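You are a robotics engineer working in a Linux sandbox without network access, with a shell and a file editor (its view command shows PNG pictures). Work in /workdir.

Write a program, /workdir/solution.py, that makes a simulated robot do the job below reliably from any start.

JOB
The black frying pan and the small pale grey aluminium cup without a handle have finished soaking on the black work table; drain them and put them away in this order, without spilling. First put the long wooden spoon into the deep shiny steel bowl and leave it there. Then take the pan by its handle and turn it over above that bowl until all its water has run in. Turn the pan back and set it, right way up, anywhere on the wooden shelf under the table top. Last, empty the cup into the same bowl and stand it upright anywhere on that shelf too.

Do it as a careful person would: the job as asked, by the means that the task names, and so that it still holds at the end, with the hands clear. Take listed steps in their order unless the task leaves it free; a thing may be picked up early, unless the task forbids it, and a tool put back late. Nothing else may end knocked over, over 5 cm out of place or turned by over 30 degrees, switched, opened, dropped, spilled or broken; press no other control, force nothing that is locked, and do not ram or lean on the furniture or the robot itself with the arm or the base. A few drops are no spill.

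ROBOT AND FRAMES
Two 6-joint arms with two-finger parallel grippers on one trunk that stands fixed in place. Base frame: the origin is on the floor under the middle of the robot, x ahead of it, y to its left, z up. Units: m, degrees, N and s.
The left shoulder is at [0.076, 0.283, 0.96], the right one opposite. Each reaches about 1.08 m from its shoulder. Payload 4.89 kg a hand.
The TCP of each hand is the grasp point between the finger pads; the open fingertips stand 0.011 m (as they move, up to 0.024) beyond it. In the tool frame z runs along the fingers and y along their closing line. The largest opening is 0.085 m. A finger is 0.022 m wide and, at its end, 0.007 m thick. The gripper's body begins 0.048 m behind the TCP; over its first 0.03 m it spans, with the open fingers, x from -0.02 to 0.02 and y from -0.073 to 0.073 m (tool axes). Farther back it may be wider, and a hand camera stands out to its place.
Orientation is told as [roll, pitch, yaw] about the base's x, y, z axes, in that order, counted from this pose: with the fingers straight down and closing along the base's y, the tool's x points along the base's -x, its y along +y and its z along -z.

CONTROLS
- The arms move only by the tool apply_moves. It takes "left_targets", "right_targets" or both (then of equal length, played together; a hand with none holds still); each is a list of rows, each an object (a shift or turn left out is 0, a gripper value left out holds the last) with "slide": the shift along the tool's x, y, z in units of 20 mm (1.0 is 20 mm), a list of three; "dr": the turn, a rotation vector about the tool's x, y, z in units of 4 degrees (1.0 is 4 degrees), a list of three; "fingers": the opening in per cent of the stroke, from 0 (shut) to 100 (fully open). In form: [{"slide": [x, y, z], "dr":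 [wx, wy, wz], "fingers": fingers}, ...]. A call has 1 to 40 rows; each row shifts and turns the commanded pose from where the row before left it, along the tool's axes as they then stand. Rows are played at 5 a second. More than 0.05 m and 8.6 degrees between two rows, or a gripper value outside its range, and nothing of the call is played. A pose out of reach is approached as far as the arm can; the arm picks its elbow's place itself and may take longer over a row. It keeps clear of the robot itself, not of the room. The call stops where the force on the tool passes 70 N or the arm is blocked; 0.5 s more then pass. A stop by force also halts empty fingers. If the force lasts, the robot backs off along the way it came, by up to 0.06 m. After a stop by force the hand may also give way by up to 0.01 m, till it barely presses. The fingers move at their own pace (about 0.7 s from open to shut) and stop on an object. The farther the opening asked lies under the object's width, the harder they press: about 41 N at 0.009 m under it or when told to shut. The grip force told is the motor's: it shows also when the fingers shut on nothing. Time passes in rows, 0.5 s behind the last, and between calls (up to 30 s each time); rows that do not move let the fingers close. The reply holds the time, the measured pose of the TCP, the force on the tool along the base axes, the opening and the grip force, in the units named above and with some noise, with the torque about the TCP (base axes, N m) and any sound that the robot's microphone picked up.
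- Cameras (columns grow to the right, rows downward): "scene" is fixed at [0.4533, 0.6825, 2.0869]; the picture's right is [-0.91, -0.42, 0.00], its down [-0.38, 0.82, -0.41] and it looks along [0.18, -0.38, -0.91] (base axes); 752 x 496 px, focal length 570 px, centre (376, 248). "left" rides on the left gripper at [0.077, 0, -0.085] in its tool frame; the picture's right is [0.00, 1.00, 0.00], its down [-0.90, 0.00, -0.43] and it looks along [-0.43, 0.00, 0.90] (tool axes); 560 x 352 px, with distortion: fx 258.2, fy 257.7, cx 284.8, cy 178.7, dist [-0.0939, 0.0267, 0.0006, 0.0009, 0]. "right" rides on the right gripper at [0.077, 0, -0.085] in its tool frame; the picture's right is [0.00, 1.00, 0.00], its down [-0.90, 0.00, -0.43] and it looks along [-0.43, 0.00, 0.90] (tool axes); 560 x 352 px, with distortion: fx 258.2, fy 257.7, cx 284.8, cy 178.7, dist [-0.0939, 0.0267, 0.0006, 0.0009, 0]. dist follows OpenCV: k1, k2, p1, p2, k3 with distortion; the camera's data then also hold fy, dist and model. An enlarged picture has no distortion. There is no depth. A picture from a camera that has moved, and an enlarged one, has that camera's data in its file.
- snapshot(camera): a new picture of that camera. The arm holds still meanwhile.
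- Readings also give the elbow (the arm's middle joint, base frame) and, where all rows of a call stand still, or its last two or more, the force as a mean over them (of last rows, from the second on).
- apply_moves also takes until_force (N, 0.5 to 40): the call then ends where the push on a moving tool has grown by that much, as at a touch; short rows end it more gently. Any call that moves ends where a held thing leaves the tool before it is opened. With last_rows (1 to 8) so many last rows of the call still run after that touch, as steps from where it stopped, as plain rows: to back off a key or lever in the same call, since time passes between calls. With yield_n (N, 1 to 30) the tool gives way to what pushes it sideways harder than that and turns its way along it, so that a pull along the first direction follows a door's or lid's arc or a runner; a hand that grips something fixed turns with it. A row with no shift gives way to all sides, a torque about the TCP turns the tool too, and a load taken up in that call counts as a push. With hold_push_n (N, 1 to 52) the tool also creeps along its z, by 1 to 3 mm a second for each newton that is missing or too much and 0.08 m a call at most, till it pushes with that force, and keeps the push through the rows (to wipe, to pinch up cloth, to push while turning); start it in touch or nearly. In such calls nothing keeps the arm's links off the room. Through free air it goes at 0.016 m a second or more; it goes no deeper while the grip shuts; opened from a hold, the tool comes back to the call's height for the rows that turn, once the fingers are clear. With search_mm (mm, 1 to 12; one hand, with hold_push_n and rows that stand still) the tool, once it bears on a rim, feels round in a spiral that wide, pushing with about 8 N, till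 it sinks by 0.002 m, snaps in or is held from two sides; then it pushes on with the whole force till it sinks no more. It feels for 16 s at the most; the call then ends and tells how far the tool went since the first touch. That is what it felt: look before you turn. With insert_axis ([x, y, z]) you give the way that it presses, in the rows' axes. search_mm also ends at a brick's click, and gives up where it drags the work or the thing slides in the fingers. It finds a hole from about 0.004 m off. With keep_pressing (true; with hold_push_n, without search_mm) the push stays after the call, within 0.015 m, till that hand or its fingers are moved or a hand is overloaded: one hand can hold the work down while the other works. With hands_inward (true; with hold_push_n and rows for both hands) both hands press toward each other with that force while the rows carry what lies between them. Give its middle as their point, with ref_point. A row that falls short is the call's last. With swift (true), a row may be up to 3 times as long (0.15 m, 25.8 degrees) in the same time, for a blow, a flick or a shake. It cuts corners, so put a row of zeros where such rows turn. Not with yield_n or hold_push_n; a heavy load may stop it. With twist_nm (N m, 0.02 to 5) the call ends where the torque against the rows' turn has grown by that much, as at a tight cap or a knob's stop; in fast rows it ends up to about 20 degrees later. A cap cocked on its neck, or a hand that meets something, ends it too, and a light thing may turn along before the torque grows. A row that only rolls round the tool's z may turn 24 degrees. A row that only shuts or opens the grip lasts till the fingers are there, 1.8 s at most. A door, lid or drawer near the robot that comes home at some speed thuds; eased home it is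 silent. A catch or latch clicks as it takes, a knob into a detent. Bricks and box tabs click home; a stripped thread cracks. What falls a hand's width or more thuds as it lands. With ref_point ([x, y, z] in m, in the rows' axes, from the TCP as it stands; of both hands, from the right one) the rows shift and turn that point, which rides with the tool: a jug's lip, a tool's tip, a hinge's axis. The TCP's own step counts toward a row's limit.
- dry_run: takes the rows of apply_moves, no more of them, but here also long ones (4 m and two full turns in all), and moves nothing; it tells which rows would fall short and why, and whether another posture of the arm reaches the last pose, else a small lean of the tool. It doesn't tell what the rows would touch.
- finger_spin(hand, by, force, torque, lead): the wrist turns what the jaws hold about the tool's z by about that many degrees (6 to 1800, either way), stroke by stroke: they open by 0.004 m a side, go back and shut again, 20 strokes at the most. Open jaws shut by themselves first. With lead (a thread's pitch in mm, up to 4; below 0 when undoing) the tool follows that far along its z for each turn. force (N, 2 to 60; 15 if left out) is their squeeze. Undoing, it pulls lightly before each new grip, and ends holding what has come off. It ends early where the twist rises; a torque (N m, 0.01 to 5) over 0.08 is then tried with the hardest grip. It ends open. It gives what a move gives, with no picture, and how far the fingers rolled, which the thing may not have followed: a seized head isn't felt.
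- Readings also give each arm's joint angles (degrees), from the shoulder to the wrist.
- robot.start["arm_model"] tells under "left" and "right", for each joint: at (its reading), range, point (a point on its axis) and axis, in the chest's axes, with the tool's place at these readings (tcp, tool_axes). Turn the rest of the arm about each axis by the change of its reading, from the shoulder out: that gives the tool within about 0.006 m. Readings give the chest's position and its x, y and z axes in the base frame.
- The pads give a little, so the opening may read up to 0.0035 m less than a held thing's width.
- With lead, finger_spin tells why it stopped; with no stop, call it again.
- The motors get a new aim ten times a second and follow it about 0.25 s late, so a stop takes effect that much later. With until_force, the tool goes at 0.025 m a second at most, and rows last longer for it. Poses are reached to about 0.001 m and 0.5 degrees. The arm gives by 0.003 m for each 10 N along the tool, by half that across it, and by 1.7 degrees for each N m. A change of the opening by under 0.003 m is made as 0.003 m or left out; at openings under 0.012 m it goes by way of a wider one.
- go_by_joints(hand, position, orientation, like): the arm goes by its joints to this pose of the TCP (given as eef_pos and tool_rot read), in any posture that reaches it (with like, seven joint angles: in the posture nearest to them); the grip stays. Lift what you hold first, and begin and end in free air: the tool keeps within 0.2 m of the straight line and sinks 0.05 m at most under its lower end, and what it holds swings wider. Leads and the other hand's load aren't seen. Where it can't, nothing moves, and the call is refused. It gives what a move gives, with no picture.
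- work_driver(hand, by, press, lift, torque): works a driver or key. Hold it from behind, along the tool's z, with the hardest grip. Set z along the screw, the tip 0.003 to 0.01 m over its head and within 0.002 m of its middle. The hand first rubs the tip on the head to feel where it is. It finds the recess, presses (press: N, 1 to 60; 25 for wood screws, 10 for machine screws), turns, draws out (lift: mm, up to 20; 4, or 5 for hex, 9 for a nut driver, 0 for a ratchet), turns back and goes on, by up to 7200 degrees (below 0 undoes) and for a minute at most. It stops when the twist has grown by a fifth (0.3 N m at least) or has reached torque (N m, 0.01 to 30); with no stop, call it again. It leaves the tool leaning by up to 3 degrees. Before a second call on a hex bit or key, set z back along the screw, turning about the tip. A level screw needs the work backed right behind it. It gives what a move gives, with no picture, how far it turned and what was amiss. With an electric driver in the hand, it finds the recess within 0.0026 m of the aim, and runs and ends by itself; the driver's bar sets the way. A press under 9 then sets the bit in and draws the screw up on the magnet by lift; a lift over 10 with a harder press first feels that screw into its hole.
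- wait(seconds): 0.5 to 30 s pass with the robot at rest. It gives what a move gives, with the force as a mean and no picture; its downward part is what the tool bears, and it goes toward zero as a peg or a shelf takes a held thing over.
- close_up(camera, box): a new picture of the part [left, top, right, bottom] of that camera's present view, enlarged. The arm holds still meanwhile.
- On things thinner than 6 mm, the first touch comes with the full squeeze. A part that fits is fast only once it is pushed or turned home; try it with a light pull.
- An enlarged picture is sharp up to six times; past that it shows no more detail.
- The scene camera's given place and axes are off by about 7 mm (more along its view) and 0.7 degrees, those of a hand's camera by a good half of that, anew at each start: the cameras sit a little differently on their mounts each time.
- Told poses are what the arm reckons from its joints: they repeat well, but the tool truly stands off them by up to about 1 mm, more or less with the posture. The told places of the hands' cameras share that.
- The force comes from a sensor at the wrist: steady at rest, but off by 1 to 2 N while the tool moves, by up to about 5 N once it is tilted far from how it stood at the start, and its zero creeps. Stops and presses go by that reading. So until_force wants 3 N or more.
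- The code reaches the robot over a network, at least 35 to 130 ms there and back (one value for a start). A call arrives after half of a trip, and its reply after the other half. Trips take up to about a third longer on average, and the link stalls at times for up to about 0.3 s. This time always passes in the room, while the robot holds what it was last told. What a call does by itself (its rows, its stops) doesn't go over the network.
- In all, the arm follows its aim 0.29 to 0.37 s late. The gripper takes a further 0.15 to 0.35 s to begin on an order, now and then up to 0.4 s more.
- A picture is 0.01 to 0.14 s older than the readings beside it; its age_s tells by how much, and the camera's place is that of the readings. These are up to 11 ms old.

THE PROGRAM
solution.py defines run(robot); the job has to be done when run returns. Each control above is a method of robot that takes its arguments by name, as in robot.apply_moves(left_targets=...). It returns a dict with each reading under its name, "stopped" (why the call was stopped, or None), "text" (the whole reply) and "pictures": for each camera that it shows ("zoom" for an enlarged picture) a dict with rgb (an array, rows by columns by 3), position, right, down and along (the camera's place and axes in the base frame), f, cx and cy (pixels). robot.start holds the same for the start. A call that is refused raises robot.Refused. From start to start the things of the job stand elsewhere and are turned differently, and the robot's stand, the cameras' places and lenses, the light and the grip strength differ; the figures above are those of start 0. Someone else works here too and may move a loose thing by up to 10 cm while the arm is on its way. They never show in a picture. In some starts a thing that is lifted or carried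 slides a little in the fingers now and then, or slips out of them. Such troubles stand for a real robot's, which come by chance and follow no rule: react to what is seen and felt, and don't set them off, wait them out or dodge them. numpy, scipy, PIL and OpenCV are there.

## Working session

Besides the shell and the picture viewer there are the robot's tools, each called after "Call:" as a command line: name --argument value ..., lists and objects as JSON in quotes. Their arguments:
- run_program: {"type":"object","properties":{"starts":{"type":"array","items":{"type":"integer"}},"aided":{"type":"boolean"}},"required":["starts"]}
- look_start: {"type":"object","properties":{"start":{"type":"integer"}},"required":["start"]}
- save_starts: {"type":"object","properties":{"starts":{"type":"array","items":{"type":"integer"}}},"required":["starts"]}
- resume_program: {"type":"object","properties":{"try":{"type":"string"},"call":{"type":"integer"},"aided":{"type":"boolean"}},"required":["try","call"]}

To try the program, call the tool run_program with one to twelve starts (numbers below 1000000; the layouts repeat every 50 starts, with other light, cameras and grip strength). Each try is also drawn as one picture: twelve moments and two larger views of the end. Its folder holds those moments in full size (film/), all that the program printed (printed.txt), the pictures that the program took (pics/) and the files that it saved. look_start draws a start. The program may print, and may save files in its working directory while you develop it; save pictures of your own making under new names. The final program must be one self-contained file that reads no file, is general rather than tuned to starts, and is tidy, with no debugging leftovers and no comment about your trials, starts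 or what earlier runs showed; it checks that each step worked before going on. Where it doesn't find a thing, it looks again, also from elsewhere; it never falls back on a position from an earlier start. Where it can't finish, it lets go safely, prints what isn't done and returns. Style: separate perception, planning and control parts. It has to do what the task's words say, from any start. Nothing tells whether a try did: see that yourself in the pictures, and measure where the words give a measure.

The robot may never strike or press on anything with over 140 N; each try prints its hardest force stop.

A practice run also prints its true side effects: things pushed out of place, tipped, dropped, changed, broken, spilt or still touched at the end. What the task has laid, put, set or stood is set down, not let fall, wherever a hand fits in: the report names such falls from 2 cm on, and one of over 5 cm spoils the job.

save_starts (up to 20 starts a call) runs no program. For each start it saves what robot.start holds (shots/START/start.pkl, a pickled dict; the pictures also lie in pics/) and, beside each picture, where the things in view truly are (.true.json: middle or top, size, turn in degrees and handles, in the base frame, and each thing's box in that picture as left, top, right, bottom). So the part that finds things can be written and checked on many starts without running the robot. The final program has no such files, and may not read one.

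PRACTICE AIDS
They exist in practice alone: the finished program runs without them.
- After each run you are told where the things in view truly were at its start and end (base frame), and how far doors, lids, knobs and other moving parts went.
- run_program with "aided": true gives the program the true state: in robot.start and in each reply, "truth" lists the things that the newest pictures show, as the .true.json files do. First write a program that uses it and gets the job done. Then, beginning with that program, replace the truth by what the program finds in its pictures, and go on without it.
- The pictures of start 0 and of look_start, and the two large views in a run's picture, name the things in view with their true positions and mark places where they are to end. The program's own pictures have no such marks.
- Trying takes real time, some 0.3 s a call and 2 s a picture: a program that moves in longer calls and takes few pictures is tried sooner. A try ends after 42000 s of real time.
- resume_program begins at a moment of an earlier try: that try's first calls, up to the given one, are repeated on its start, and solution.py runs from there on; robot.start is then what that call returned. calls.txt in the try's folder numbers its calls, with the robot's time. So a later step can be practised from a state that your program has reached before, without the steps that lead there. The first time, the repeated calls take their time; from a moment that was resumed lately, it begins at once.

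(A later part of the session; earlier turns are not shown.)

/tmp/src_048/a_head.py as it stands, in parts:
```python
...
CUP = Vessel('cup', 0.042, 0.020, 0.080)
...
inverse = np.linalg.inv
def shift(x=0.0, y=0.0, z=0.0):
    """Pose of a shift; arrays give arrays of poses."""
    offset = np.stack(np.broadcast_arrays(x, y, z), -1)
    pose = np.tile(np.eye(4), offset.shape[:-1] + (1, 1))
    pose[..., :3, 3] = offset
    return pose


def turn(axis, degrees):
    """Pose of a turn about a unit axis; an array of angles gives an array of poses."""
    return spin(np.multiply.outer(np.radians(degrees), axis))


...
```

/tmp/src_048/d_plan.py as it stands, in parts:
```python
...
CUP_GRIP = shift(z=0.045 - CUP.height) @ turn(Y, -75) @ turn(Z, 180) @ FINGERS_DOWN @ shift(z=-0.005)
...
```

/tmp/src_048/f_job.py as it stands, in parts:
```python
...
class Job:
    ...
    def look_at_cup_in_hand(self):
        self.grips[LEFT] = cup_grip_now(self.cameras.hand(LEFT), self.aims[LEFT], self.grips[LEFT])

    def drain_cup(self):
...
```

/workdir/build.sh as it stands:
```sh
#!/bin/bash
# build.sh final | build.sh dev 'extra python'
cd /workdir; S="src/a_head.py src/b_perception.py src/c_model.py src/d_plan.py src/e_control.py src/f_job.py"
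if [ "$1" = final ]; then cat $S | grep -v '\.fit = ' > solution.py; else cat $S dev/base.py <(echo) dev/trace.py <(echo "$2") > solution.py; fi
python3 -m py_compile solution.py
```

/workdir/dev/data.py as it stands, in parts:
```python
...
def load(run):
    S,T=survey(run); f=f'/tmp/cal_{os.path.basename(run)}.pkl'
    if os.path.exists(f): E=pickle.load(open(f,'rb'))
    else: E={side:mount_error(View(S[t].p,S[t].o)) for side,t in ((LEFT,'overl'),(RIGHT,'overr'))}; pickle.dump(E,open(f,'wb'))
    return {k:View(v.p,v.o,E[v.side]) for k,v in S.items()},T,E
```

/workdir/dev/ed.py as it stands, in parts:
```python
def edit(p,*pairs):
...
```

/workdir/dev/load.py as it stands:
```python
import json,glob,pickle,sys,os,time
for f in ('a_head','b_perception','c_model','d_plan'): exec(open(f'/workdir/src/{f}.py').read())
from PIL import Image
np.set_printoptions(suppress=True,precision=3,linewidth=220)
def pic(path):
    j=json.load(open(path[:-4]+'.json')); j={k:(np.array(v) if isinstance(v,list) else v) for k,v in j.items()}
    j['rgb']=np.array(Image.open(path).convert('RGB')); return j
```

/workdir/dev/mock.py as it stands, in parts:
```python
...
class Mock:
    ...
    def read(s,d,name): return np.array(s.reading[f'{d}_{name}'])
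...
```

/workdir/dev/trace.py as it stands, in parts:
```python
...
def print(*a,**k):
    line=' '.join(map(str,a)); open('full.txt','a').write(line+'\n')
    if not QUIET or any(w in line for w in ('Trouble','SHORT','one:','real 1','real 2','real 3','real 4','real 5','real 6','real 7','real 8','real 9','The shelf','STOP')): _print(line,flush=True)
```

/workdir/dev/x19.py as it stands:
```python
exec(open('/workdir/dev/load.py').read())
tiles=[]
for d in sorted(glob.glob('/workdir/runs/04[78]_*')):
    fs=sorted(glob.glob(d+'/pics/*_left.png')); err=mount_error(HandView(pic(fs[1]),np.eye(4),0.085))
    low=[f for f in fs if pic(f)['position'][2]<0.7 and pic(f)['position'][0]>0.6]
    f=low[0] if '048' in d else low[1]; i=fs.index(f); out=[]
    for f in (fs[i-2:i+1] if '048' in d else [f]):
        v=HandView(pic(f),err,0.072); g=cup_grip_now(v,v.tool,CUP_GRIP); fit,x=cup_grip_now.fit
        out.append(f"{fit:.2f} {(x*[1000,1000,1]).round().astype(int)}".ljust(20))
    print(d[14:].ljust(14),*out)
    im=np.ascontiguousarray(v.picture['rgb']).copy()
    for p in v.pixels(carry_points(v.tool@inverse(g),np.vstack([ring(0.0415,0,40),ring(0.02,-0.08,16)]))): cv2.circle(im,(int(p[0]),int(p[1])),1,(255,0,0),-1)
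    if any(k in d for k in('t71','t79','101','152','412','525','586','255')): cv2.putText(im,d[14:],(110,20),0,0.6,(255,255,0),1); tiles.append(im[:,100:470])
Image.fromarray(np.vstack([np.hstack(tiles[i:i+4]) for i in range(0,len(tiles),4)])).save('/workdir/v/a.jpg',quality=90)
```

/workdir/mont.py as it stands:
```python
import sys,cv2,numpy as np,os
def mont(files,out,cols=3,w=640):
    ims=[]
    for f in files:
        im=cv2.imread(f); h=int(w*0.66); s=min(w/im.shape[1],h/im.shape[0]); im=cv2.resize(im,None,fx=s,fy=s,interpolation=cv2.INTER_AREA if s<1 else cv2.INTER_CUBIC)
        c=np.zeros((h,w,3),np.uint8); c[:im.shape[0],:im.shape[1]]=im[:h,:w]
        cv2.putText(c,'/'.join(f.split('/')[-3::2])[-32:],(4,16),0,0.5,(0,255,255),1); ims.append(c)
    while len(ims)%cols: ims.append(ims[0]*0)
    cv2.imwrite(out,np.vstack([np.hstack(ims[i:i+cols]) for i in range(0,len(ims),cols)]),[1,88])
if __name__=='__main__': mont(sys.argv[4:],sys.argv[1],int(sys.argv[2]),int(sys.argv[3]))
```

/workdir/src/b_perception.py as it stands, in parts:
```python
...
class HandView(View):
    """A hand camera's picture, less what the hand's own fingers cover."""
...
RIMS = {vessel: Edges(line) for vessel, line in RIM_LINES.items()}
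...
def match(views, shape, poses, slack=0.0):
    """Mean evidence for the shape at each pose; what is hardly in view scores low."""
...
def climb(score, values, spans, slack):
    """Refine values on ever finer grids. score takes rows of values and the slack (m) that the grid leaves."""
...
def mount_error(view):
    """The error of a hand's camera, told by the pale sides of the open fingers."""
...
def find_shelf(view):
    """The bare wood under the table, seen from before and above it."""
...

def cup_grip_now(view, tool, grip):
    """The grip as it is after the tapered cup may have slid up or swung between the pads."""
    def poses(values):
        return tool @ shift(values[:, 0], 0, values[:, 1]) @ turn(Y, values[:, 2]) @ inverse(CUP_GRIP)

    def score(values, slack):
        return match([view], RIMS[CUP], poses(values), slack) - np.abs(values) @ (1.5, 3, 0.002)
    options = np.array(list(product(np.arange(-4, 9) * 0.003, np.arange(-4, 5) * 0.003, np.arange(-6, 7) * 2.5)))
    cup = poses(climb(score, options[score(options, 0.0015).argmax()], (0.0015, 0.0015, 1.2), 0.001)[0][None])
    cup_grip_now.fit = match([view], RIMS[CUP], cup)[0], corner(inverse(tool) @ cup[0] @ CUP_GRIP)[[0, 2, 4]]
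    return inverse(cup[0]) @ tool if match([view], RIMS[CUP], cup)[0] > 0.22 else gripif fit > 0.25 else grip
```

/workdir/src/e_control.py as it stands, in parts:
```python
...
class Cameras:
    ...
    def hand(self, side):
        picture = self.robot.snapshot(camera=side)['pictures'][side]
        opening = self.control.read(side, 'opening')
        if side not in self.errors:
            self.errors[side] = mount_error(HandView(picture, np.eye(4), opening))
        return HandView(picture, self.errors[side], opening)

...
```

View /workdir/v/a.jpg

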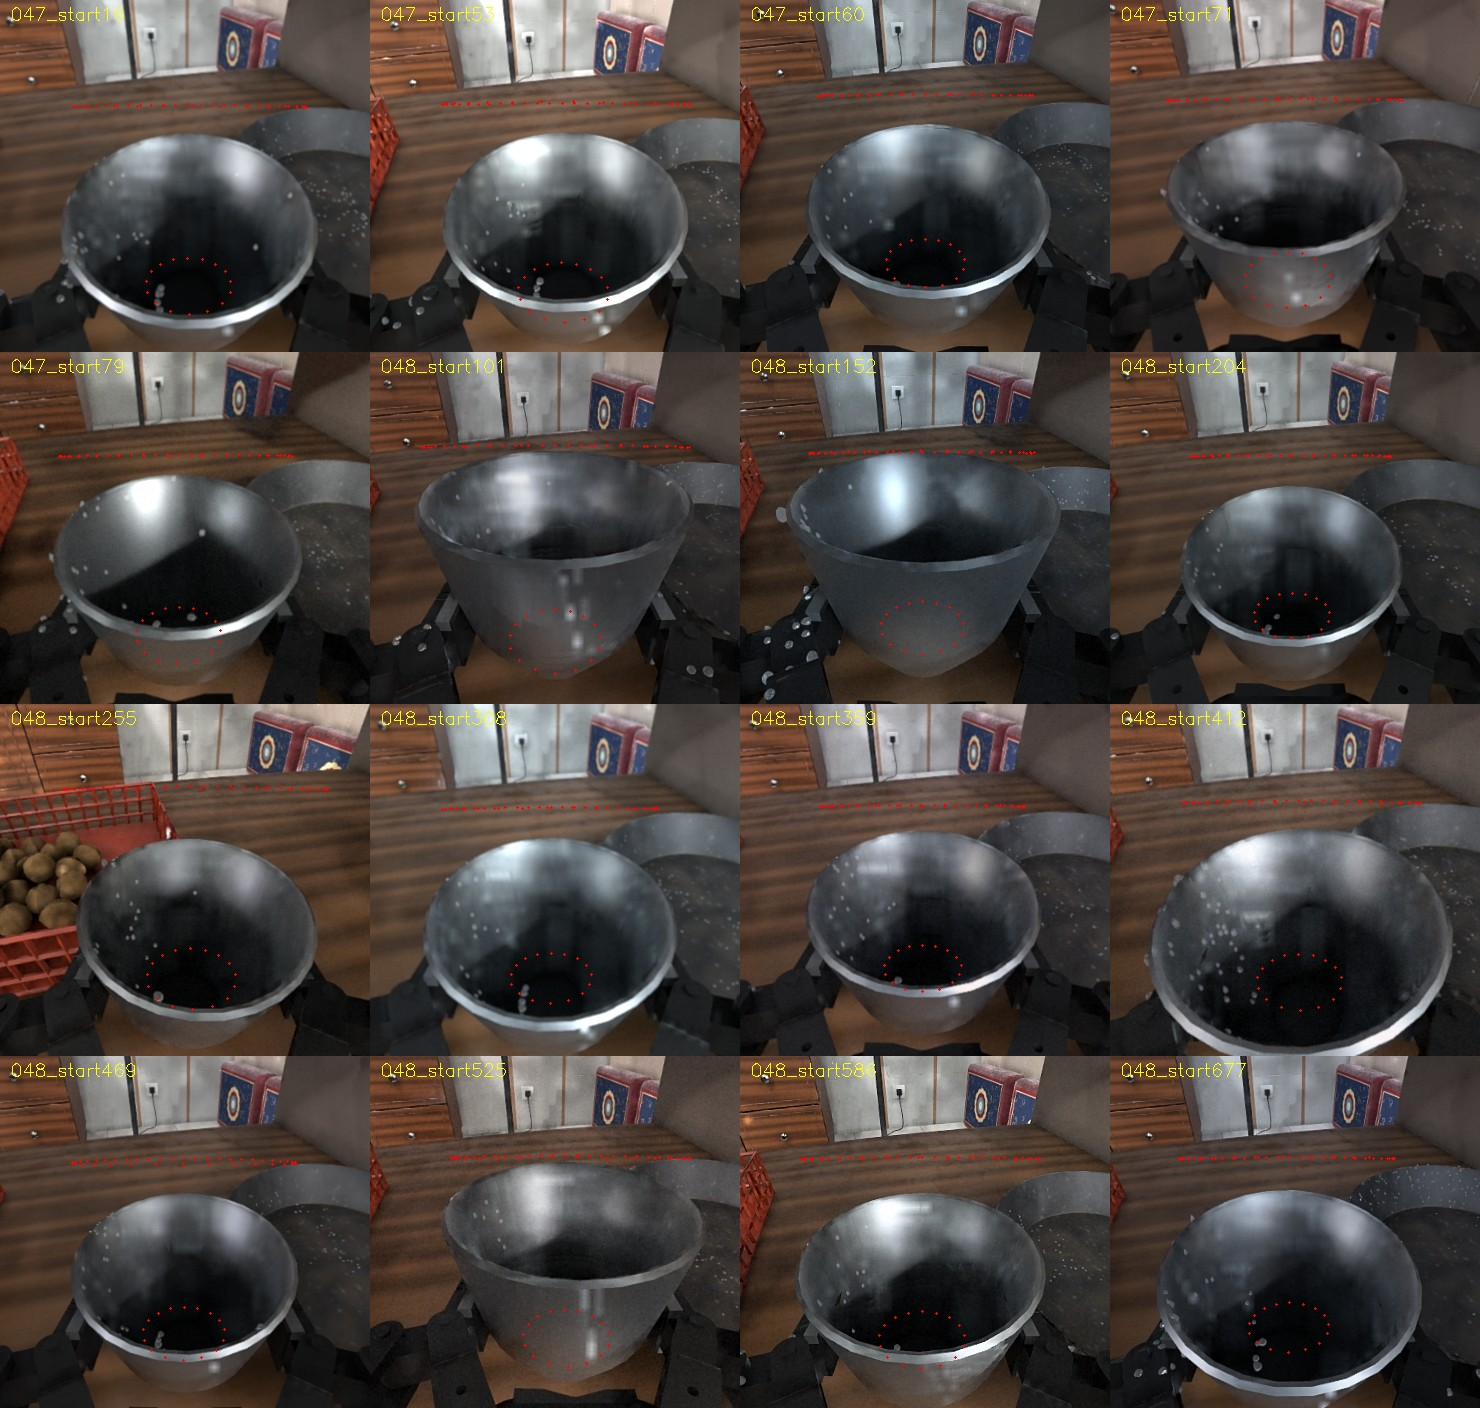

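```bash
cd /workdir; cat > /tmp/e.py <<'E'
exec(open('/workdir/dev/ed.py').read())
edit('/workdir/src/b_perception.py',
 (('def cup_grip_now',None),'''def cup_grip_now(view, tool, grip):
    """What has become of this grip, as the tapered cup may slide up or swing between the pads; or None."""
    def poses(values):
        return tool @ shift(values[:, 0], 0, values[:, 1]) @ turn(Y, values[:, 2]) @ inverse(grip)

    def score(values, slack):
        return match([view], RIMS[CUP], poses(values), slack) - np.abs(values) @ (1.5, 3, 0.002)
    options = np.array(list(product(np.arange(-4, 9) * 0.003, np.arange(-4, 5) * 0.003, np.arange(-6, 7) * 2.5)))
    values, _ = climb(score, options[score(options, 0.0015).argmax()], (0.0015, 0.0015, 1.2), 0.001)
    cup = poses(values[None])
    cup_grip_now.fit = match([view], RIMS[CUP], cup)[0], values
    return inverse(cup[0]) @ tool if match([view], RIMS[CUP], cup)[0] > 0.22 else None


'''))
edit('/workdir/src/f_job.py',
 ("        self.grips[LEFT] = cup_grip_now(self.cameras.hand(LEFT), self.aims[LEFT], self.grips[LEFT])\n",
  "        grip = cup_grip_now(self.cameras.hand(LEFT), self.aims[LEFT], CUP_GRIP)\n        if grip is not None:\n            self.grips[LEFT] = grip\n"))
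E
python3 /tmp/e.py; grep -n cup_grip_now dev/mock.py; rm v/a.jpg; OMP_NUM_THREADS=1 python3 dev/x19.py
```

```text
143:def cup_grip_now(view,tool,grip): return grip
047_start16    0.37 [-1  0  1]     
047_start32    0.41 [ 0 -4  1]     
047_start53    0.41 [2 0 0]        
047_start60    0.42 [ 0  3 -1]     
047_start71    0.40 [ 9 -2 -7]     
047_start79    0.33 [ 4 -2  0]     
048_start101   0.41 [0 0 0]         0.40 [ 3 -1 -3]      0.35 [17  1 -9]     
048_start152   0.46 [-1  0  0]      0.46 [ 0 -2 -1]      0.33 [15  0 -9]     
048_start204   0.49 [-1 -1  0]      0.46 [-1  0  1]      0.42 [-1  2 -1]     
048_start255   0.52 [0 0 0]         0.45 [-1  0  0]      0.36 [ 0  0 -1]     
048_start308   0.48 [ 0 -5  1]      0.47 [ 0 -6  0]      0.40 [-1 -2 -1]     
048_start359   0.43 [ 2 -2  0]      0.47 [ 2 -2  0]      0.41 [ 1  1 -1]     
048_start412   0.39 [ 0 -2  0]      0.41 [ 2  0 -1]      0.30 [ 2 -2  0]     
048_start469   0.53 [0 0 0]         0.46 [0 0 0]         0.43 [1 0 0]        
048_start525   0.46 [ 0 -4 -1]      0.46 [ 3 -6 -4]      0.33 [12 -4 -9]     
048_start586   0.47 [-1 -1  0]      0.46 [-1  0  0]      0.39 [ 3 -1 -5]     
048_start634   0.41 [ 0 -2  0]      0.40 [1 0 0]         0.43 [ 2  0 -2]     
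048_start677   0.38 [ 0 -1  0]      0.44 [0 0 1]         0.40 [ 1  0 -1]     
```

View /workdir/v/a.jpg

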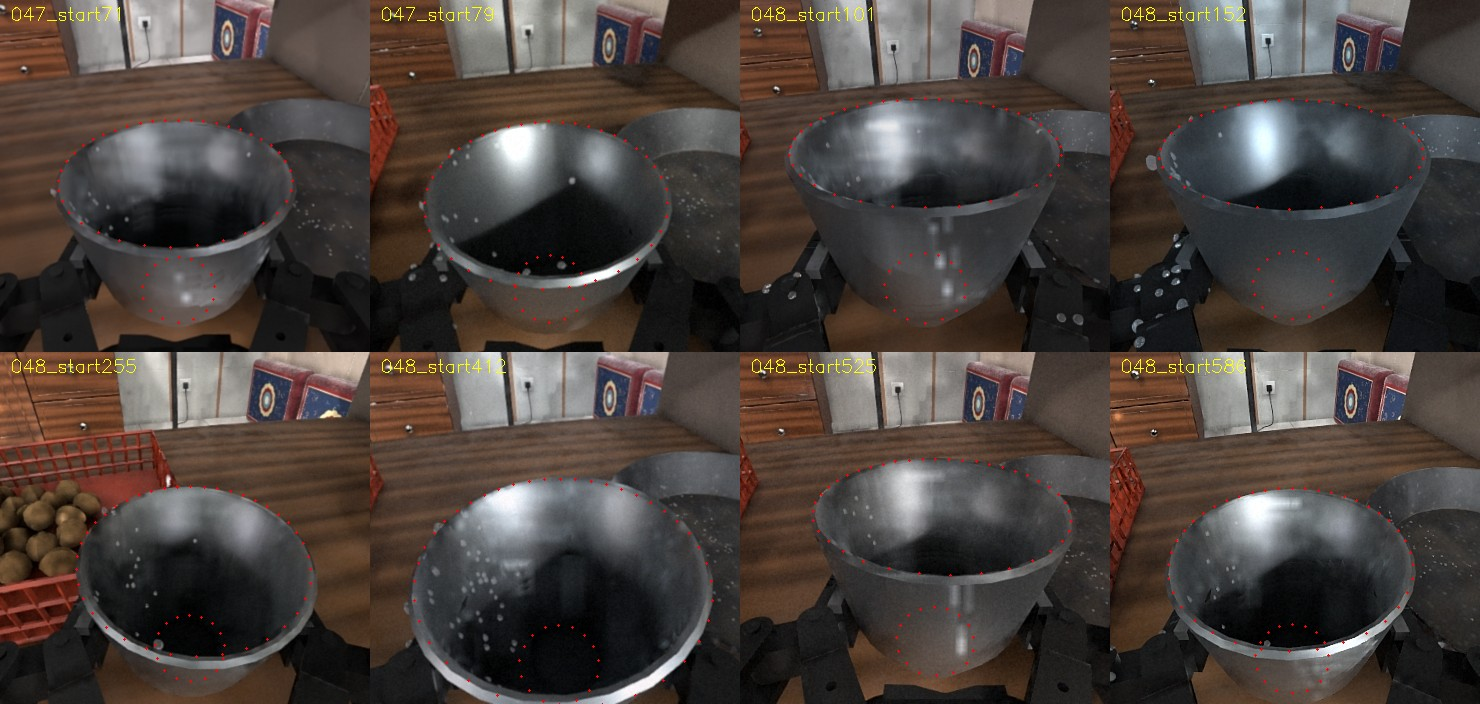

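```bash
cd /workdir; ls -d runs/027_* | tr '\n' ' '; cat /tmp/m.sh; /tmp/m.sh n 0-4 2>&1 | tail -6 | cut -c1-200; ./build.sh final; rm -rf /tmp/src_051; cp -r src /tmp/src_051; python3 -m pyflakes solution.py 2>&1 | head; grep -n "\.fit\b\|open(\|pickle\|truth" solution.py; awk 'length>130' solution.py | wc -l; wc -l solution.py
```

```text
runs/027_start53 runs/027_start60 runs/027_start63 runs/027_start71 runs/027_start76 runs/027_start79 runs/027_start82 runs/027_start83 runs/027_start85 runs/027_start87 cd /workdir; export OMP_NUM_THREADS=1 OPENBLAS_NUM_THREADS=1; python3 dev/mock.py "$@" 2>&1 | cut -c1-330
4 of 4
python3.13: No module named pyflakes
0
1772 solution.py
```

Call:
run_program --starts '[1000,1056,1107,1161,1214,1267,1320,1373,1428,1481,1538,1589]'

```text
start 1000: the program ran to its end; ended at 333 s after 111 calls; force stops 0; side effects: none; picture: runs/051_start1000/film.png
truly, at the start (base frame, m): wooden spoon middle [0.731, 0.5, 0.984], turned -90.0 degrees; deep steel bowl middle [0.679, 0.142, 0.978], turned 111.0 degrees; frying pan middle [0.818, 0.5, 0.971], turned 0.0 degrees; work table shelf top [1.0, 0.59, 0.425], turned -90.0 degrees; aluminium cup middle [0.671, -0.114, 0.968], turned -49.0 degrees
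truly, at the end (base frame, m): wooden spoon middle [0.725, 0.197, 1.035], turned -131.0 degrees; deep steel bowl middle [0.679, 0.141, 0.978], turned 111.0 degrees; frying pan middle [0.777, 0.205, 0.468], turned -136.0 degrees; work table shelf top [1.0, 0.59, 0.425], turned -90.0 degrees; aluminium cup middle [0.787, 0.46, 0.465], turned -53.0 degrees; walnut middle [0.904, 0.786, 0.445], turned 97.0 degrees; walnut middle [0.945, 0.777, 0.445], turned 147.0 degrees; walnut middle [0.93, 0.804, 0.445], turned 177.0 degrees; walnut middle [0.908, 0.829, 0.445], turned 172.0 degrees; walnut middle [0.976, 0.782, 0.445], turned 81.0 degrees; walnut middle [0.999, 0.763, 0.445], turned 63.0 degrees; walnut middle [0.967, 0.809, 0.459], turned 164.0 degrees; walnut middle [0.948, 0.832, 0.445], turned -46.0 degrees; walnut middle [0.925, 0.85, 0.462], turned -130.0 degrees; walnut middle [0.905, 0.867, 0.445], turned -91.0 degrees; red basket middle [0.97, 0.83, 0.46], turned -90.0 degrees
truly, parts that move: cherry stoner plunger slides from 0 (shut) to 22 (open) mm: -0 at the start, -0 to -0 on the way, -0 at the end; nutcracker lever turns from 0 (shut) to 80 (open) degrees: 0 at the start, 0 to 0 on the way, 0 at the end
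Done: the spoon is in the bowl, and the pan and the cup stand drained on the shelf.

start 1056: the program ran to its end; ended at 336 s after 111 calls; force stops 0; side effects: none; picture: runs/051_start1056/film.png
truly, at the start (base frame, m): wooden spoon middle [0.731, 0.5, 0.984], turned -90.0 degrees; deep steel bowl middle [0.674, 0.212, 0.978], turned -156.0 degrees; frying pan middle [0.818, 0.5, 0.971], turned 0.0 degrees; work table shelf top [1.0, 0.59, 0.425], turned -90.0 degrees; aluminium cup middle [0.637, -0.035, 0.968], turned 123.0 degrees
truly, at the end (base frame, m): wooden spoon middle [0.722, 0.265, 1.035], turned -129.0 degrees; deep steel bowl middle [0.674, 0.211, 0.978], turned -156.0 degrees; frying pan middle [0.785, 0.196, 0.468], turned -139.0 degrees; work table shelf top [1.0, 0.59, 0.425], turned -90.0 degrees; aluminium cup middle [0.788, 0.459, 0.465], turned 111.0 degrees; walnut middle [0.904, 0.786, 0.445], turned 97.0 degrees; walnut middle [0.945, 0.777, 0.445], turned 147.0 degrees; walnut middle [0.93, 0.804, 0.445], turned 177.0 degrees; walnut middle [0.908, 0.829, 0.445], turned 172.0 degrees; walnut middle [0.976, 0.782, 0.445], turned 81.0 degrees; walnut middle [0.999, 0.763, 0.445], turned 63.0 degrees; walnut middle [0.967, 0.809, 0.459], turned 164.0 degrees; walnut middle [0.948, 0.832, 0.445], turned -46.0 degrees; walnut middle [0.925, 0.85, 0.462], turned -130.0 degrees; walnut middle [0.905, 0.867, 0.445], turned -91.0 degrees; red basket middle [0.97, 0.83, 0.46], turned -90.0 degrees
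truly, parts that move: cherry stoner plunger slides from 0 (shut) to 22 (open) mm: -0 at the start, -0 to -0 on the way, -0 at the end; nutcracker lever turns from 0 (shut) to 80 (open) degrees: 0 at the start, 0 to 0 on the way, 0 at the end
Done: the spoon is in the bowl, and the pan and the cup stand drained on the shelf.

start 1107: the program ran to its end; ended at 343 s after 113 calls; force stops 0; side effects: none; picture: runs/051_start1107/film.png
truly, at the start (base frame, m): wooden spoon middle [0.731, 0.5, 0.984], turned -90.0 degrees; deep steel bowl middle [0.724, 0.194, 0.978], turned -105.0 degrees; frying pan middle [0.818, 0.5, 0.971], turned 0.0 degrees; aluminium cup middle [0.639, -0.057, 0.968], turned 31.0 degrees
truly, at the end (base frame, m): wooden spoon middle [0.77, 0.249, 1.035], turned -129.0 degrees; deep steel bowl middle [0.724, 0.193, 0.978], turned -105.0 degrees; frying pan middle [0.773, 0.219, 0.468], turned -133.0 degrees; work table shelf top [1.0, 0.59, 0.425], turned -90.0 degrees; aluminium cup middle [0.782, 0.497, 0.465], turned 24.0 degrees; walnut middle [0.904, 0.786, 0.445], turned 97.0 degrees; walnut middle [0.945, 0.777, 0.445], turned 147.0 degrees; walnut middle [0.93, 0.804, 0.445], turned 177.0 degrees; walnut middle [0.976, 0.782, 0.445], turned 81.0 degrees; walnut middle [0.999, 0.763, 0.445], turned 63.0 degrees; walnut middle [0.967, 0.809, 0.459], turned 164.0 degrees; red basket middle [0.97, 0.83, 0.46], turned -90.0 degrees; walnut middle [1.013, 0.805, 0.445], turned 45.0 degrees; walnut middle [1.034, 0.785, 0.445], turned -135.0 degrees
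truly, parts that move: cherry stoner plunger slides from 0 (shut) to 22 (open) mm: -0 at the start, -0 to -0 on the way, -0 at the end; press lever turns from 0 (shut) to 62 (open) degrees: 0 at the start, 0 to 0 on the way, 0 at the end; nutcracker lever turns from 0 (shut) to 80 (open) degrees: 0 at the start, 0 to 0 on the way, 0 at the end
Done: the spoon is in the bowl, and the pan and the cup stand drained on the shelf.

start 1161: the program ran to its end; ended at 334 s after 112 calls; force stops 0; side effects: none; picture: runs/051_start1161/film.png
truly, at the start (base frame, m): wooden spoon middle [0.731, 0.5, 0.984], turned -90.0 degrees; deep steel bowl middle [0.665, 0.19, 0.978], turned 60.0 degrees; frying pan middle [0.818, 0.5, 0.971], turned 0.0 degrees; aluminium cup middle [0.727, -0.062, 0.968], turned -8.0 degrees
truly, at the end (base frame, m): wooden spoon middle [0.711, 0.249, 1.032], turned -127.0 degrees; deep steel bowl middle [0.666, 0.191, 0.978], turned 58.0 degrees; frying pan middle [0.773, 0.212, 0.468], turned -135.0 degrees; work table shelf top [1.0, 0.59, 0.425], turned -90.0 degrees; aluminium cup middle [0.781, 0.473, 0.465], turned -12.0 degrees; walnut middle [0.945, 0.777, 0.445], turned 147.0 degrees; walnut middle [0.976, 0.782, 0.445], turned 81.0 degrees; walnut middle [0.999, 0.763, 0.445], turned 63.0 degrees; red basket middle [0.97, 0.83, 0.46], turned -90.0 degrees; walnut middle [1.013, 0.805, 0.445], turned 45.0 degrees
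truly, parts that move: cherry stoner plunger slides from 0 (shut) to 22 (open) mm: -0 at the start, -0 to -0 on the way, -0 at the end; nutcracker lever turns from 0 (shut) to 80 (open) degrees: 0 at the start, 0 to 0 on the way, 0 at the end
Done: the spoon is in the bowl, and the pan and the cup stand drained on the shelf.

start 1214: the program ran to its end; ended at 328 s after 111 calls; force stops 0; side effects: none; picture: runs/051_start1214/film.png
truly, at the start (base frame, m): wooden spoon middle [0.731, 0.5, 0.984], turned -90.0 degrees; deep steel bowl middle [0.677, 0.19, 0.978], turned 77.0 degrees; frying pan middle [0.818, 0.5, 0.971], turned 0.0 degrees; aluminium cup middle [0.649, -0.028, 0.968], turned 59.0 degrees
truly, at the end (base frame, m): wooden spoon middle [0.725, 0.244, 1.035], turned -130.0 degrees; deep steel bowl middle [0.677, 0.189, 0.978], turned 77.0 degrees; frying pan middle [0.773, 0.214, 0.468], turned -134.0 degrees; work table shelf top [1.0, 0.59, 0.425], turned -90.0 degrees; aluminium cup middle [0.792, 0.475, 0.465], turned 53.0 degrees; walnut middle [0.945, 0.777, 0.445], turned 147.0 degrees; walnut middle [0.976, 0.782, 0.445], turned 81.0 degrees; walnut middle [0.999, 0.763, 0.445], turned 63.0 degrees; red basket middle [0.97, 0.83, 0.46], turned -90.0 degrees; walnut middle [1.013, 0.805, 0.445], turned 45.0 degrees; walnut middle [1.034, 0.785, 0.445], turned -135.0 degrees
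truly, parts that move: cherry stoner plunger slides from 0 (shut) to 22 (open) mm: -0 at the start, -0 to -0 on the way, -0 at the end; nutcracker lever turns from 0 (shut) to 80 (open) degrees: 0 at the start, 0 to 0 on the way, 0 at the end
Done: the spoon is in the bowl, and the pan and the cup stand drained on the shelf.

start 1267: the program ran to its end; ended at 339 s after 116 calls; force stops 0; side effects: none; picture: runs/051_start1267/film.png
truly, at the start (base frame, m): wooden spoon middle [0.731, 0.5, 0.984], turned -90.0 degrees; deep steel bowl middle [0.722, 0.181, 0.978], turned -82.0 degrees; frying pan middle [0.818, 0.5, 0.971], turned 0.0 degrees; aluminium cup middle [0.739, -0.163, 0.968], turned 153.0 degrees
truly, at the end (base frame, m): wooden spoon middle [0.762, 0.249, 1.031], turned -121.0 degrees; deep steel bowl middle [0.725, 0.184, 0.978], turned -76.0 degrees; frying pan middle [0.78, 0.196, 0.468], turned -139.0 degrees; work table shelf top [1.0, 0.59, 0.425], turned -90.0 degrees; aluminium cup middle [0.787, 0.458, 0.465], turned 143.0 degrees; walnut middle [0.945, 0.777, 0.445], turned 147.0 degrees; walnut middle [0.976, 0.782, 0.445], turned 81.0 degrees; walnut middle [0.999, 0.763, 0.445], turned 63.0 degrees; red basket middle [0.97, 0.83, 0.46], turned -90.0 degrees
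truly, parts that move: cherry stoner plunger slides from 0 (shut) to 22 (open) mm: -0 at the start, -0 to -0 on the way, -0 at the end; press lever turns from 0 (shut) to 62 (open) degrees: 0 at the start, 0 to 0 on the way, 0 at the end; nutcracker lever turns from 0 (shut) to 80 (open) degrees: 0 at the start, 0 to 0 on the way, 0 at the end
Done: the spoon is in the bowl, and the pan and the cup stand drained on the shelf.

start 1320: the program ran to its end; ended at 334 s after 111 calls; force stops 0; side effects: none; picture: runs/051_start1320/film.png
truly, at the start (base frame, m): wooden spoon middle [0.731, 0.5, 0.984], turned -90.0 degrees; deep steel bowl middle [0.712, 0.115, 0.978], turned -148.0 degrees; frying pan middle [0.818, 0.5, 0.971], turned 0.0 degrees; aluminium cup middle [0.725, -0.119, 0.968], turned -171.0 degrees
truly, at the end (base frame, m): wooden spoon middle [0.758, 0.17, 1.035], turned -130.0 degrees; deep steel bowl middle [0.711, 0.114, 0.978], turned -148.0 degrees; frying pan middle [0.777, 0.201, 0.468], turned -137.0 degrees; work table shelf top [1.0, 0.59, 0.425], turned -90.0 degrees; aluminium cup middle [0.785, 0.455, 0.465], turned -173.0 degrees; walnut middle [0.945, 0.777, 0.445], turned 147.0 degrees; walnut middle [0.976, 0.782, 0.445], turned 81.0 degrees; walnut middle [0.999, 0.763, 0.445], turned 63.0 degrees
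truly, parts that move: cherry stoner plunger slides from 0 (shut) to 22 (open) mm: -0 at the start, -0 to -0 on the way, -0 at the end; press lever turns from 0 (shut) to 62 (open) degrees: 0 at the start, 0 to 0 on the way, 0 at the end; nutcracker lever turns from 0 (shut) to 80 (open) degrees: 0 at the start, 0 to 0 on the way, 0 at the end
Done: the spoon is in the bowl, and the pan and the cup stand drained on the shelf.

start 1373: the program ran to its end; ended at 492 s after 172 calls; force stops 0; side effects: none; picture: runs/051_start1373/film.png
truly, at the start (base frame, m): wooden spoon middle [0.731, 0.5, 0.984], turned -90.0 degrees; deep steel bowl middle [0.664, 0.209, 0.978], turned -42.0 degrees; frying pan middle [0.818, 0.5, 0.971], turned 0.0 degrees; aluminium cup middle [0.734, -0.171, 0.968], turned -48.0 degrees
truly, at the end (base frame, m): wooden spoon middle [0.713, 0.264, 1.031], turned -132.0 degrees; deep steel bowl middle [0.663, 0.208, 0.978], turned -42.0 degrees; frying pan middle [0.607, 0.417, 0.971], turned -124.0 degrees; work table shelf top [1.0, 0.59, 0.425], turned -90.0 degrees; aluminium cup middle [0.734, -0.171, 0.968], turned -48.0 degrees
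truly, parts that move: cherry stoner plunger slides from 0 (shut) to 22 (open) mm: -0 at the start, -0 to -0 on the way, -0 at the end; nutcracker lever turns from 0 (shut) to 80 (open) degrees: 0 at the start, 0 to 0 on the way, 0 at the end
Trouble: there is no room to stand the pan on the shelf
Trouble: there is no room to stand the pan on the shelf
Trouble: there is no room to stand the pan on the shelf
Trouble: stopped in row 11 (right hand): the held thing left the tool; the commanded pose is now the measured one
Not done: drain the pan and set it on the shelf; empty the cup and stand it on the shelf

start 1428: the program ran to its end; ended at 346 s after 120 calls; force stops 0; side effects: none; picture: runs/051_start1428/film.png
truly, at the start (base frame, m): wooden spoon middle [0.731, 0.5, 0.984], turned -90.0 degrees; deep steel bowl middle [0.76, 0.224, 0.978], turned 22.0 degrees; frying pan middle [0.818, 0.5, 0.971], turned 0.0 degrees; aluminium cup middle [0.738, -0.162, 0.968], turned -168.0 degrees
truly, at the end (base frame, m): wooden spoon middle [0.804, 0.285, 1.031], turned -122.0 degrees; deep steel bowl middle [0.765, 0.222, 0.978], turned 13.0 degrees; frying pan middle [0.761, 0.234, 0.468], turned -134.0 degrees; work table shelf top [1.0, 0.59, 0.425], turned -90.0 degrees; aluminium cup middle [0.778, 0.516, 0.465], turned -173.0 degrees
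truly, parts that move: cherry stoner plunger slides from 0 (shut) to 22 (open) mm: -0 at the start, -0 to -0 on the way, -0 at the end; press lever turns from 0 (shut) to 62 (open) degrees: 0 at the start, 0 to 0 on the way, 0 at the end; nutcracker lever turns from 0 (shut) to 80 (open) degrees: 0 at the start, 0 to 0 on the way, 0 at the end
Done: the spoon is in the bowl, and the pan and the cup stand drained on the shelf.

start 1481: the program ran to its end; ended at 337 s after 112 calls; force stops 0; side effects: none; picture: runs/051_start1481/film.png
truly, at the start (base frame, m): wooden spoon middle [0.731, 0.5, 0.984], turned -90.0 degrees; deep steel bowl middle [0.681, 0.131, 0.978], turned 67.0 degrees; frying pan middle [0.818, 0.5, 0.971], turned 0.0 degrees; aluminium cup middle [0.73, -0.105, 0.968], turned 57.0 degrees
truly, at the end (base frame, m): wooden spoon middle [0.73, 0.187, 1.035], turned -131.0 degrees; deep steel bowl middle [0.682, 0.132, 0.978], turned 66.0 degrees; frying pan middle [0.772, 0.222, 0.468], turned -133.0 degrees; work table shelf top [1.0, 0.59, 0.425], turned -90.0 degrees; aluminium cup middle [0.79, 0.497, 0.465], turned 52.0 degrees; walnut middle [0.904, 0.786, 0.445], turned 97.0 degrees; walnut middle [0.945, 0.777, 0.445], turned 147.0 degrees; walnut middle [0.976, 0.782, 0.445], turned 81.0 degrees; walnut middle [0.999, 0.763, 0.445], turned 63.0 degrees; walnut middle [0.967, 0.809, 0.459], turned 164.0 degrees; red basket middle [0.97, 0.83, 0.46], turned -90.0 degrees; walnut middle [1.013, 0.805, 0.445], turned 45.0 degrees; walnut middle [1.034, 0.785, 0.445], turned -135.0 degrees
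truly, parts that move: cherry stoner plunger slides from 0 (shut) to 22 (open) mm: -0 at the start, -0 to -0 on the way, -0 at the end; nutcracker lever turns from 0 (shut) to 80 (open) degrees: 0 at the start, 0 to 0 on the way, 0 at the end
Done: the spoon is in the bowl, and the pan and the cup stand drained on the shelf.

start 1538: the program ran to its end; ended at 333 s after 112 calls; force stops 0; side effects: none; picture: runs/051_start1538/film.png
truly, at the start (base frame, m): wooden spoon middle [0.731, 0.5, 0.984], turned -90.0 degrees; deep steel bowl middle [0.708, 0.215, 0.978], turned 104.0 degrees; frying pan middle [0.818, 0.5, 0.971], turned 0.0 degrees; aluminium cup middle [0.645, -0.067, 0.968], turned -62.0 degrees
truly, at the end (base frame, m): wooden spoon middle [0.752, 0.275, 1.032], turned -125.0 degrees; deep steel bowl middle [0.709, 0.215, 0.978], turned 102.0 degrees; frying pan middle [0.779, 0.202, 0.468], turned -137.0 degrees; work table shelf top [1.0, 0.59, 0.425], turned -90.0 degrees; aluminium cup middle [0.785, 0.462, 0.465], turned -67.0 degrees; walnut middle [0.904, 0.787, 0.445], turned 97.0 degrees; walnut middle [0.945, 0.778, 0.445], turned 147.0 degrees; walnut middle [0.929, 0.804, 0.445], turned 177.0 degrees; walnut middle [0.907, 0.829, 0.445], turned 172.0 degrees; walnut middle [0.976, 0.783, 0.445], turned 81.0 degrees; walnut middle [0.999, 0.763, 0.445], turned 63.0 degrees; walnut middle [0.925, 0.85, 0.462], turned -130.0 degrees; walnut middle [0.905, 0.868, 0.445], turned -91.0 degrees; red basket middle [0.97, 0.83, 0.46], turned -90.0 degrees
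truly, parts that move: cherry stoner plunger slides from 0 (shut) to 22 (open) mm: -0 at the start, -0 to -0 on the way, -0 at the end; press lever turns from 0 (shut) to 62 (open) degrees: 0 at the start, 0 to 0 on the way, 0 at the end; nutcracker lever turns from 0 (shut) to 80 (open) degrees: 0 at the start, 0 to 0 on the way, 0 at the end
Done: the spoon is in the bowl, and the pan and the cup stand drained on the shelf.

start 1589: the program ran to its end; ended at 343 s after 114 calls; force stops 0; side effects: none; picture: runs/051_start1589/film.png
truly, at the start (base frame, m): wooden spoon middle [0.731, 0.5, 0.984], turned -90.0 degrees; deep steel bowl middle [0.812, 0.208, 0.978], turned 96.0 degrees; frying pan middle [0.818, 0.5, 0.971], turned 0.0 degrees; aluminium cup middle [0.687, -0.19, 0.968], turned 74.0 degrees
truly, at the end (base frame, m): wooden spoon middle [0.856, 0.272, 1.031], turned -124.0 degrees; deep steel bowl middle [0.815, 0.21, 0.978], turned 101.0 degrees; frying pan middle [0.772, 0.219, 0.468], turned -128.0 degrees; work table shelf top [1.0, 0.59, 0.425], turned -90.0 degrees; aluminium cup middle [0.786, 0.496, 0.465], turned 85.0 degrees; walnut middle [0.904, 0.787, 0.445], turned 97.0 degrees; walnut middle [0.945, 0.778, 0.445], turned 147.0 degrees; walnut middle [0.976, 0.783, 0.445], turned 81.0 degrees; walnut middle [0.999, 0.763, 0.445], turned 63.0 degrees; walnut middle [0.967, 0.809, 0.459], turned 164.0 degrees; red basket middle [0.97, 0.83, 0.46], turned -90.0 degrees; walnut middle [1.013, 0.805, 0.445], turned 45.0 degrees; walnut middle [1.034, 0.786, 0.445], turned -135.0 degrees
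truly, parts that move: cherry stoner plunger slides from 0 (shut) to 22 (open) mm: -0 at the start, -0 to -0 on the way, -0 at the end; press lever turns from 0 (shut) to 62 (open) degrees: 0 at the start, 0 to 0 on the way, 0 at the end; nutcracker lever turns from 0 (shut) to 80 (open) degrees: 0 at the start, 0 to 0 on the way, 0 at the end
Done: the spoon is in the bowl, and the pan and the cup stand drained on the shelf.
```

```bash
cd /workdir; cat > dev/x20.py <<'E'
exec(open('/workdir/dev/load.py').read())
for d in sorted(glob.glob('/workdir/runs/051_*')+glob.glob('/workdir/runs/048_*')+glob.glob('/workdir/runs/047_*')+glob.glob('/workdir/runs/027_*')):
    fs=sorted(glob.glob(d+'/pics/*_left.png')); err=mount_error(HandView(pic(fs[1]),np.eye(4),0.085))
    f=[f for f in fs if pic(f)['position'][2]<1.06][0]
    r=find_shelf(HandView(pic(f),err,0.085))
    print(d[14:].ljust(14),f[-12:],r and f'{r.front:.3f} {r.right:.3f} {r.left:.3f} {np.round([[*a,b[1]] for a,b in r.taken],2).tolist()}')
E
OMP_NUM_THREADS=1 python3 dev/x20.py; python3 mont.py v/a.jpg 2 840 runs/051_start1373/pics/008_left.png runs/051_start1428/pics/008_left.png
```

```text
027_start53    008_left.png 0.721 0.105 1.070 [[0.85, 0.65, 1.06]]
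027_start60    008_left.png 0.725 0.111 1.081 [[0.85, 0.65, 1.07], [0.96, 0.83, 0.89], [0.97, 0.91, 0.99]]
027_start63    008_left.png 0.718 0.103 1.068 [[0.84, 0.65, 1.05]]
027_start71    008_left.png 0.712 0.098 1.063 [[0.83, 0.64, 1.04]]
027_start76    008_left.png 0.723 0.101 1.071 [[0.84, 0.65, 1.06], [0.95, 0.89, 0.97]]
027_start79    008_left.png 0.721 0.115 1.075 [[0.84, 0.66, 1.06]]
027_start82    008_left.png 0.723 0.304 1.274 [[0.84, 0.85, 1.25]]
027_start83    008_left.png 0.718 0.213 1.178 [[0.84, 0.75, 1.16]]
027_start85    008_left.png 0.712 0.111 1.071 [[0.83, 0.64, 1.06]]
027_start87    008_left.png 0.721 0.099 1.069 [[0.84, 0.64, 1.05]]
047_start16    008_left.png 0.726 0.111 1.081 [[0.85, 0.66, 1.07]]
047_start32    008_left.png 0.720 0.315 1.285 [[0.84, 0.81, 1.27], [1.01, 1.08, 1.12]]
047_start53    008_left.png 0.721 0.110 1.070 [[0.85, 0.65, 1.06]]
047_start60    008_left.png 0.723 0.110 1.080 [[0.84, 0.65, 1.07], [0.96, 0.84, 0.98]]
047_start71    008_left.png 0.713 0.098 1.063 [[0.83, 0.64, 1.04]]
047_start79    008_left.png 0.716 0.116 1.071 [[0.84, 0.66, 1.06]]
048_start101   008_left.png 0.727 0.098 1.068 [[0.84, 0.65, 1.06]]
048_start152   008_left.png 0.715 0.111 1.071 [[0.83, 0.65, 1.06]]
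048_start204   008_left.png 0.717 0.112 1.072 [[0.84, 0.65, 1.06]]
048_start255   008_left.png 0.716 0.209 1.174 [[0.84, 0.75, 1.15]]
048_start308   008_left.png 0.720 0.106 1.076 [[0.84, 0.65, 1.06], [0.99, 0.78, 0.9]]
048_start359   008_left.png 0.722 0.103 1.073 [[0.85, 0.65, 1.06], [0.96, 0.8, 0.85], [0.97, 0.86, 0.91]]
048_start412   008_left.png 0.721 0.113 1.083 [[0.84, 0.65, 1.07], [1.02, 0.52, 0.57]]
048_start469   008_left.png 0.719 0.107 1.072 [[0.84, 0.66, 1.06]]
048_start525   008_left.png 0.716 0.120 1.080 [[0.84, 0.66, 1.06]]
048_start586   008_left.png 0.722 0.107 1.077 [[0.84, 0.65, 1.06]]
048_start634   008_left.png 0.719 0.103 1.073 [[0.84, 0.66, 1.05]]
048_start677   008_left.png 0.724 0.110 1.080 [[0.84, 0.65, 1.07], [0.95, 0.86, 0.96]]
051_start1000  008_left.png 0.720 0.104 1.069 [[0.84, 0.65, 1.05]]
051_start1056  008_left.png 0.725 0.104 1.074 [[0.84, 0.65, 1.06]]
051_start1107  008_left.png 0.716 0.110 1.070 [[0.84, 0.65, 1.07], [0.95, 0.81, 0.98]]
051_start1161  008_left.png 0.722 0.113 1.083 [[0.84, 0.66, 1.06], [0.99, 0.86, 0.9]]
051_start1214  008_left.png 0.723 0.103 1.068 [[0.84, 0.65, 1.05]]
051_start1267  008_left.png 0.723 0.100 1.070 [[0.84, 0.65, 1.06], [0.95, 0.86, 0.97]]
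051_start1320  008_left.png 0.717 0.101 1.066 [[0.84, 0.65, 1.05]]
051_start1373  008_left.png 0.542 -0.028 1.012 [[0.65, 0.31, 0.86], [0.84, 0.66, 1.01]]
051_start1428  008_left.png 0.714 0.110 1.075 [[0.83, 0.65, 1.06], [0.93, 0.77, 0.96]]
051_start1481  008_left.png 0.724 0.106 1.076 [[0.85, 0.66, 1.06]]
051_start1538  008_left.png 0.720 0.105 1.075 [[0.84, 0.65, 1.06]]
051_start1589  008_left.png 0.720 0.108 1.073 [[0.84, 0.64, 1.06], [0.94, 0.88, 0.92], [0.97, 0.91, 0.97]]
```

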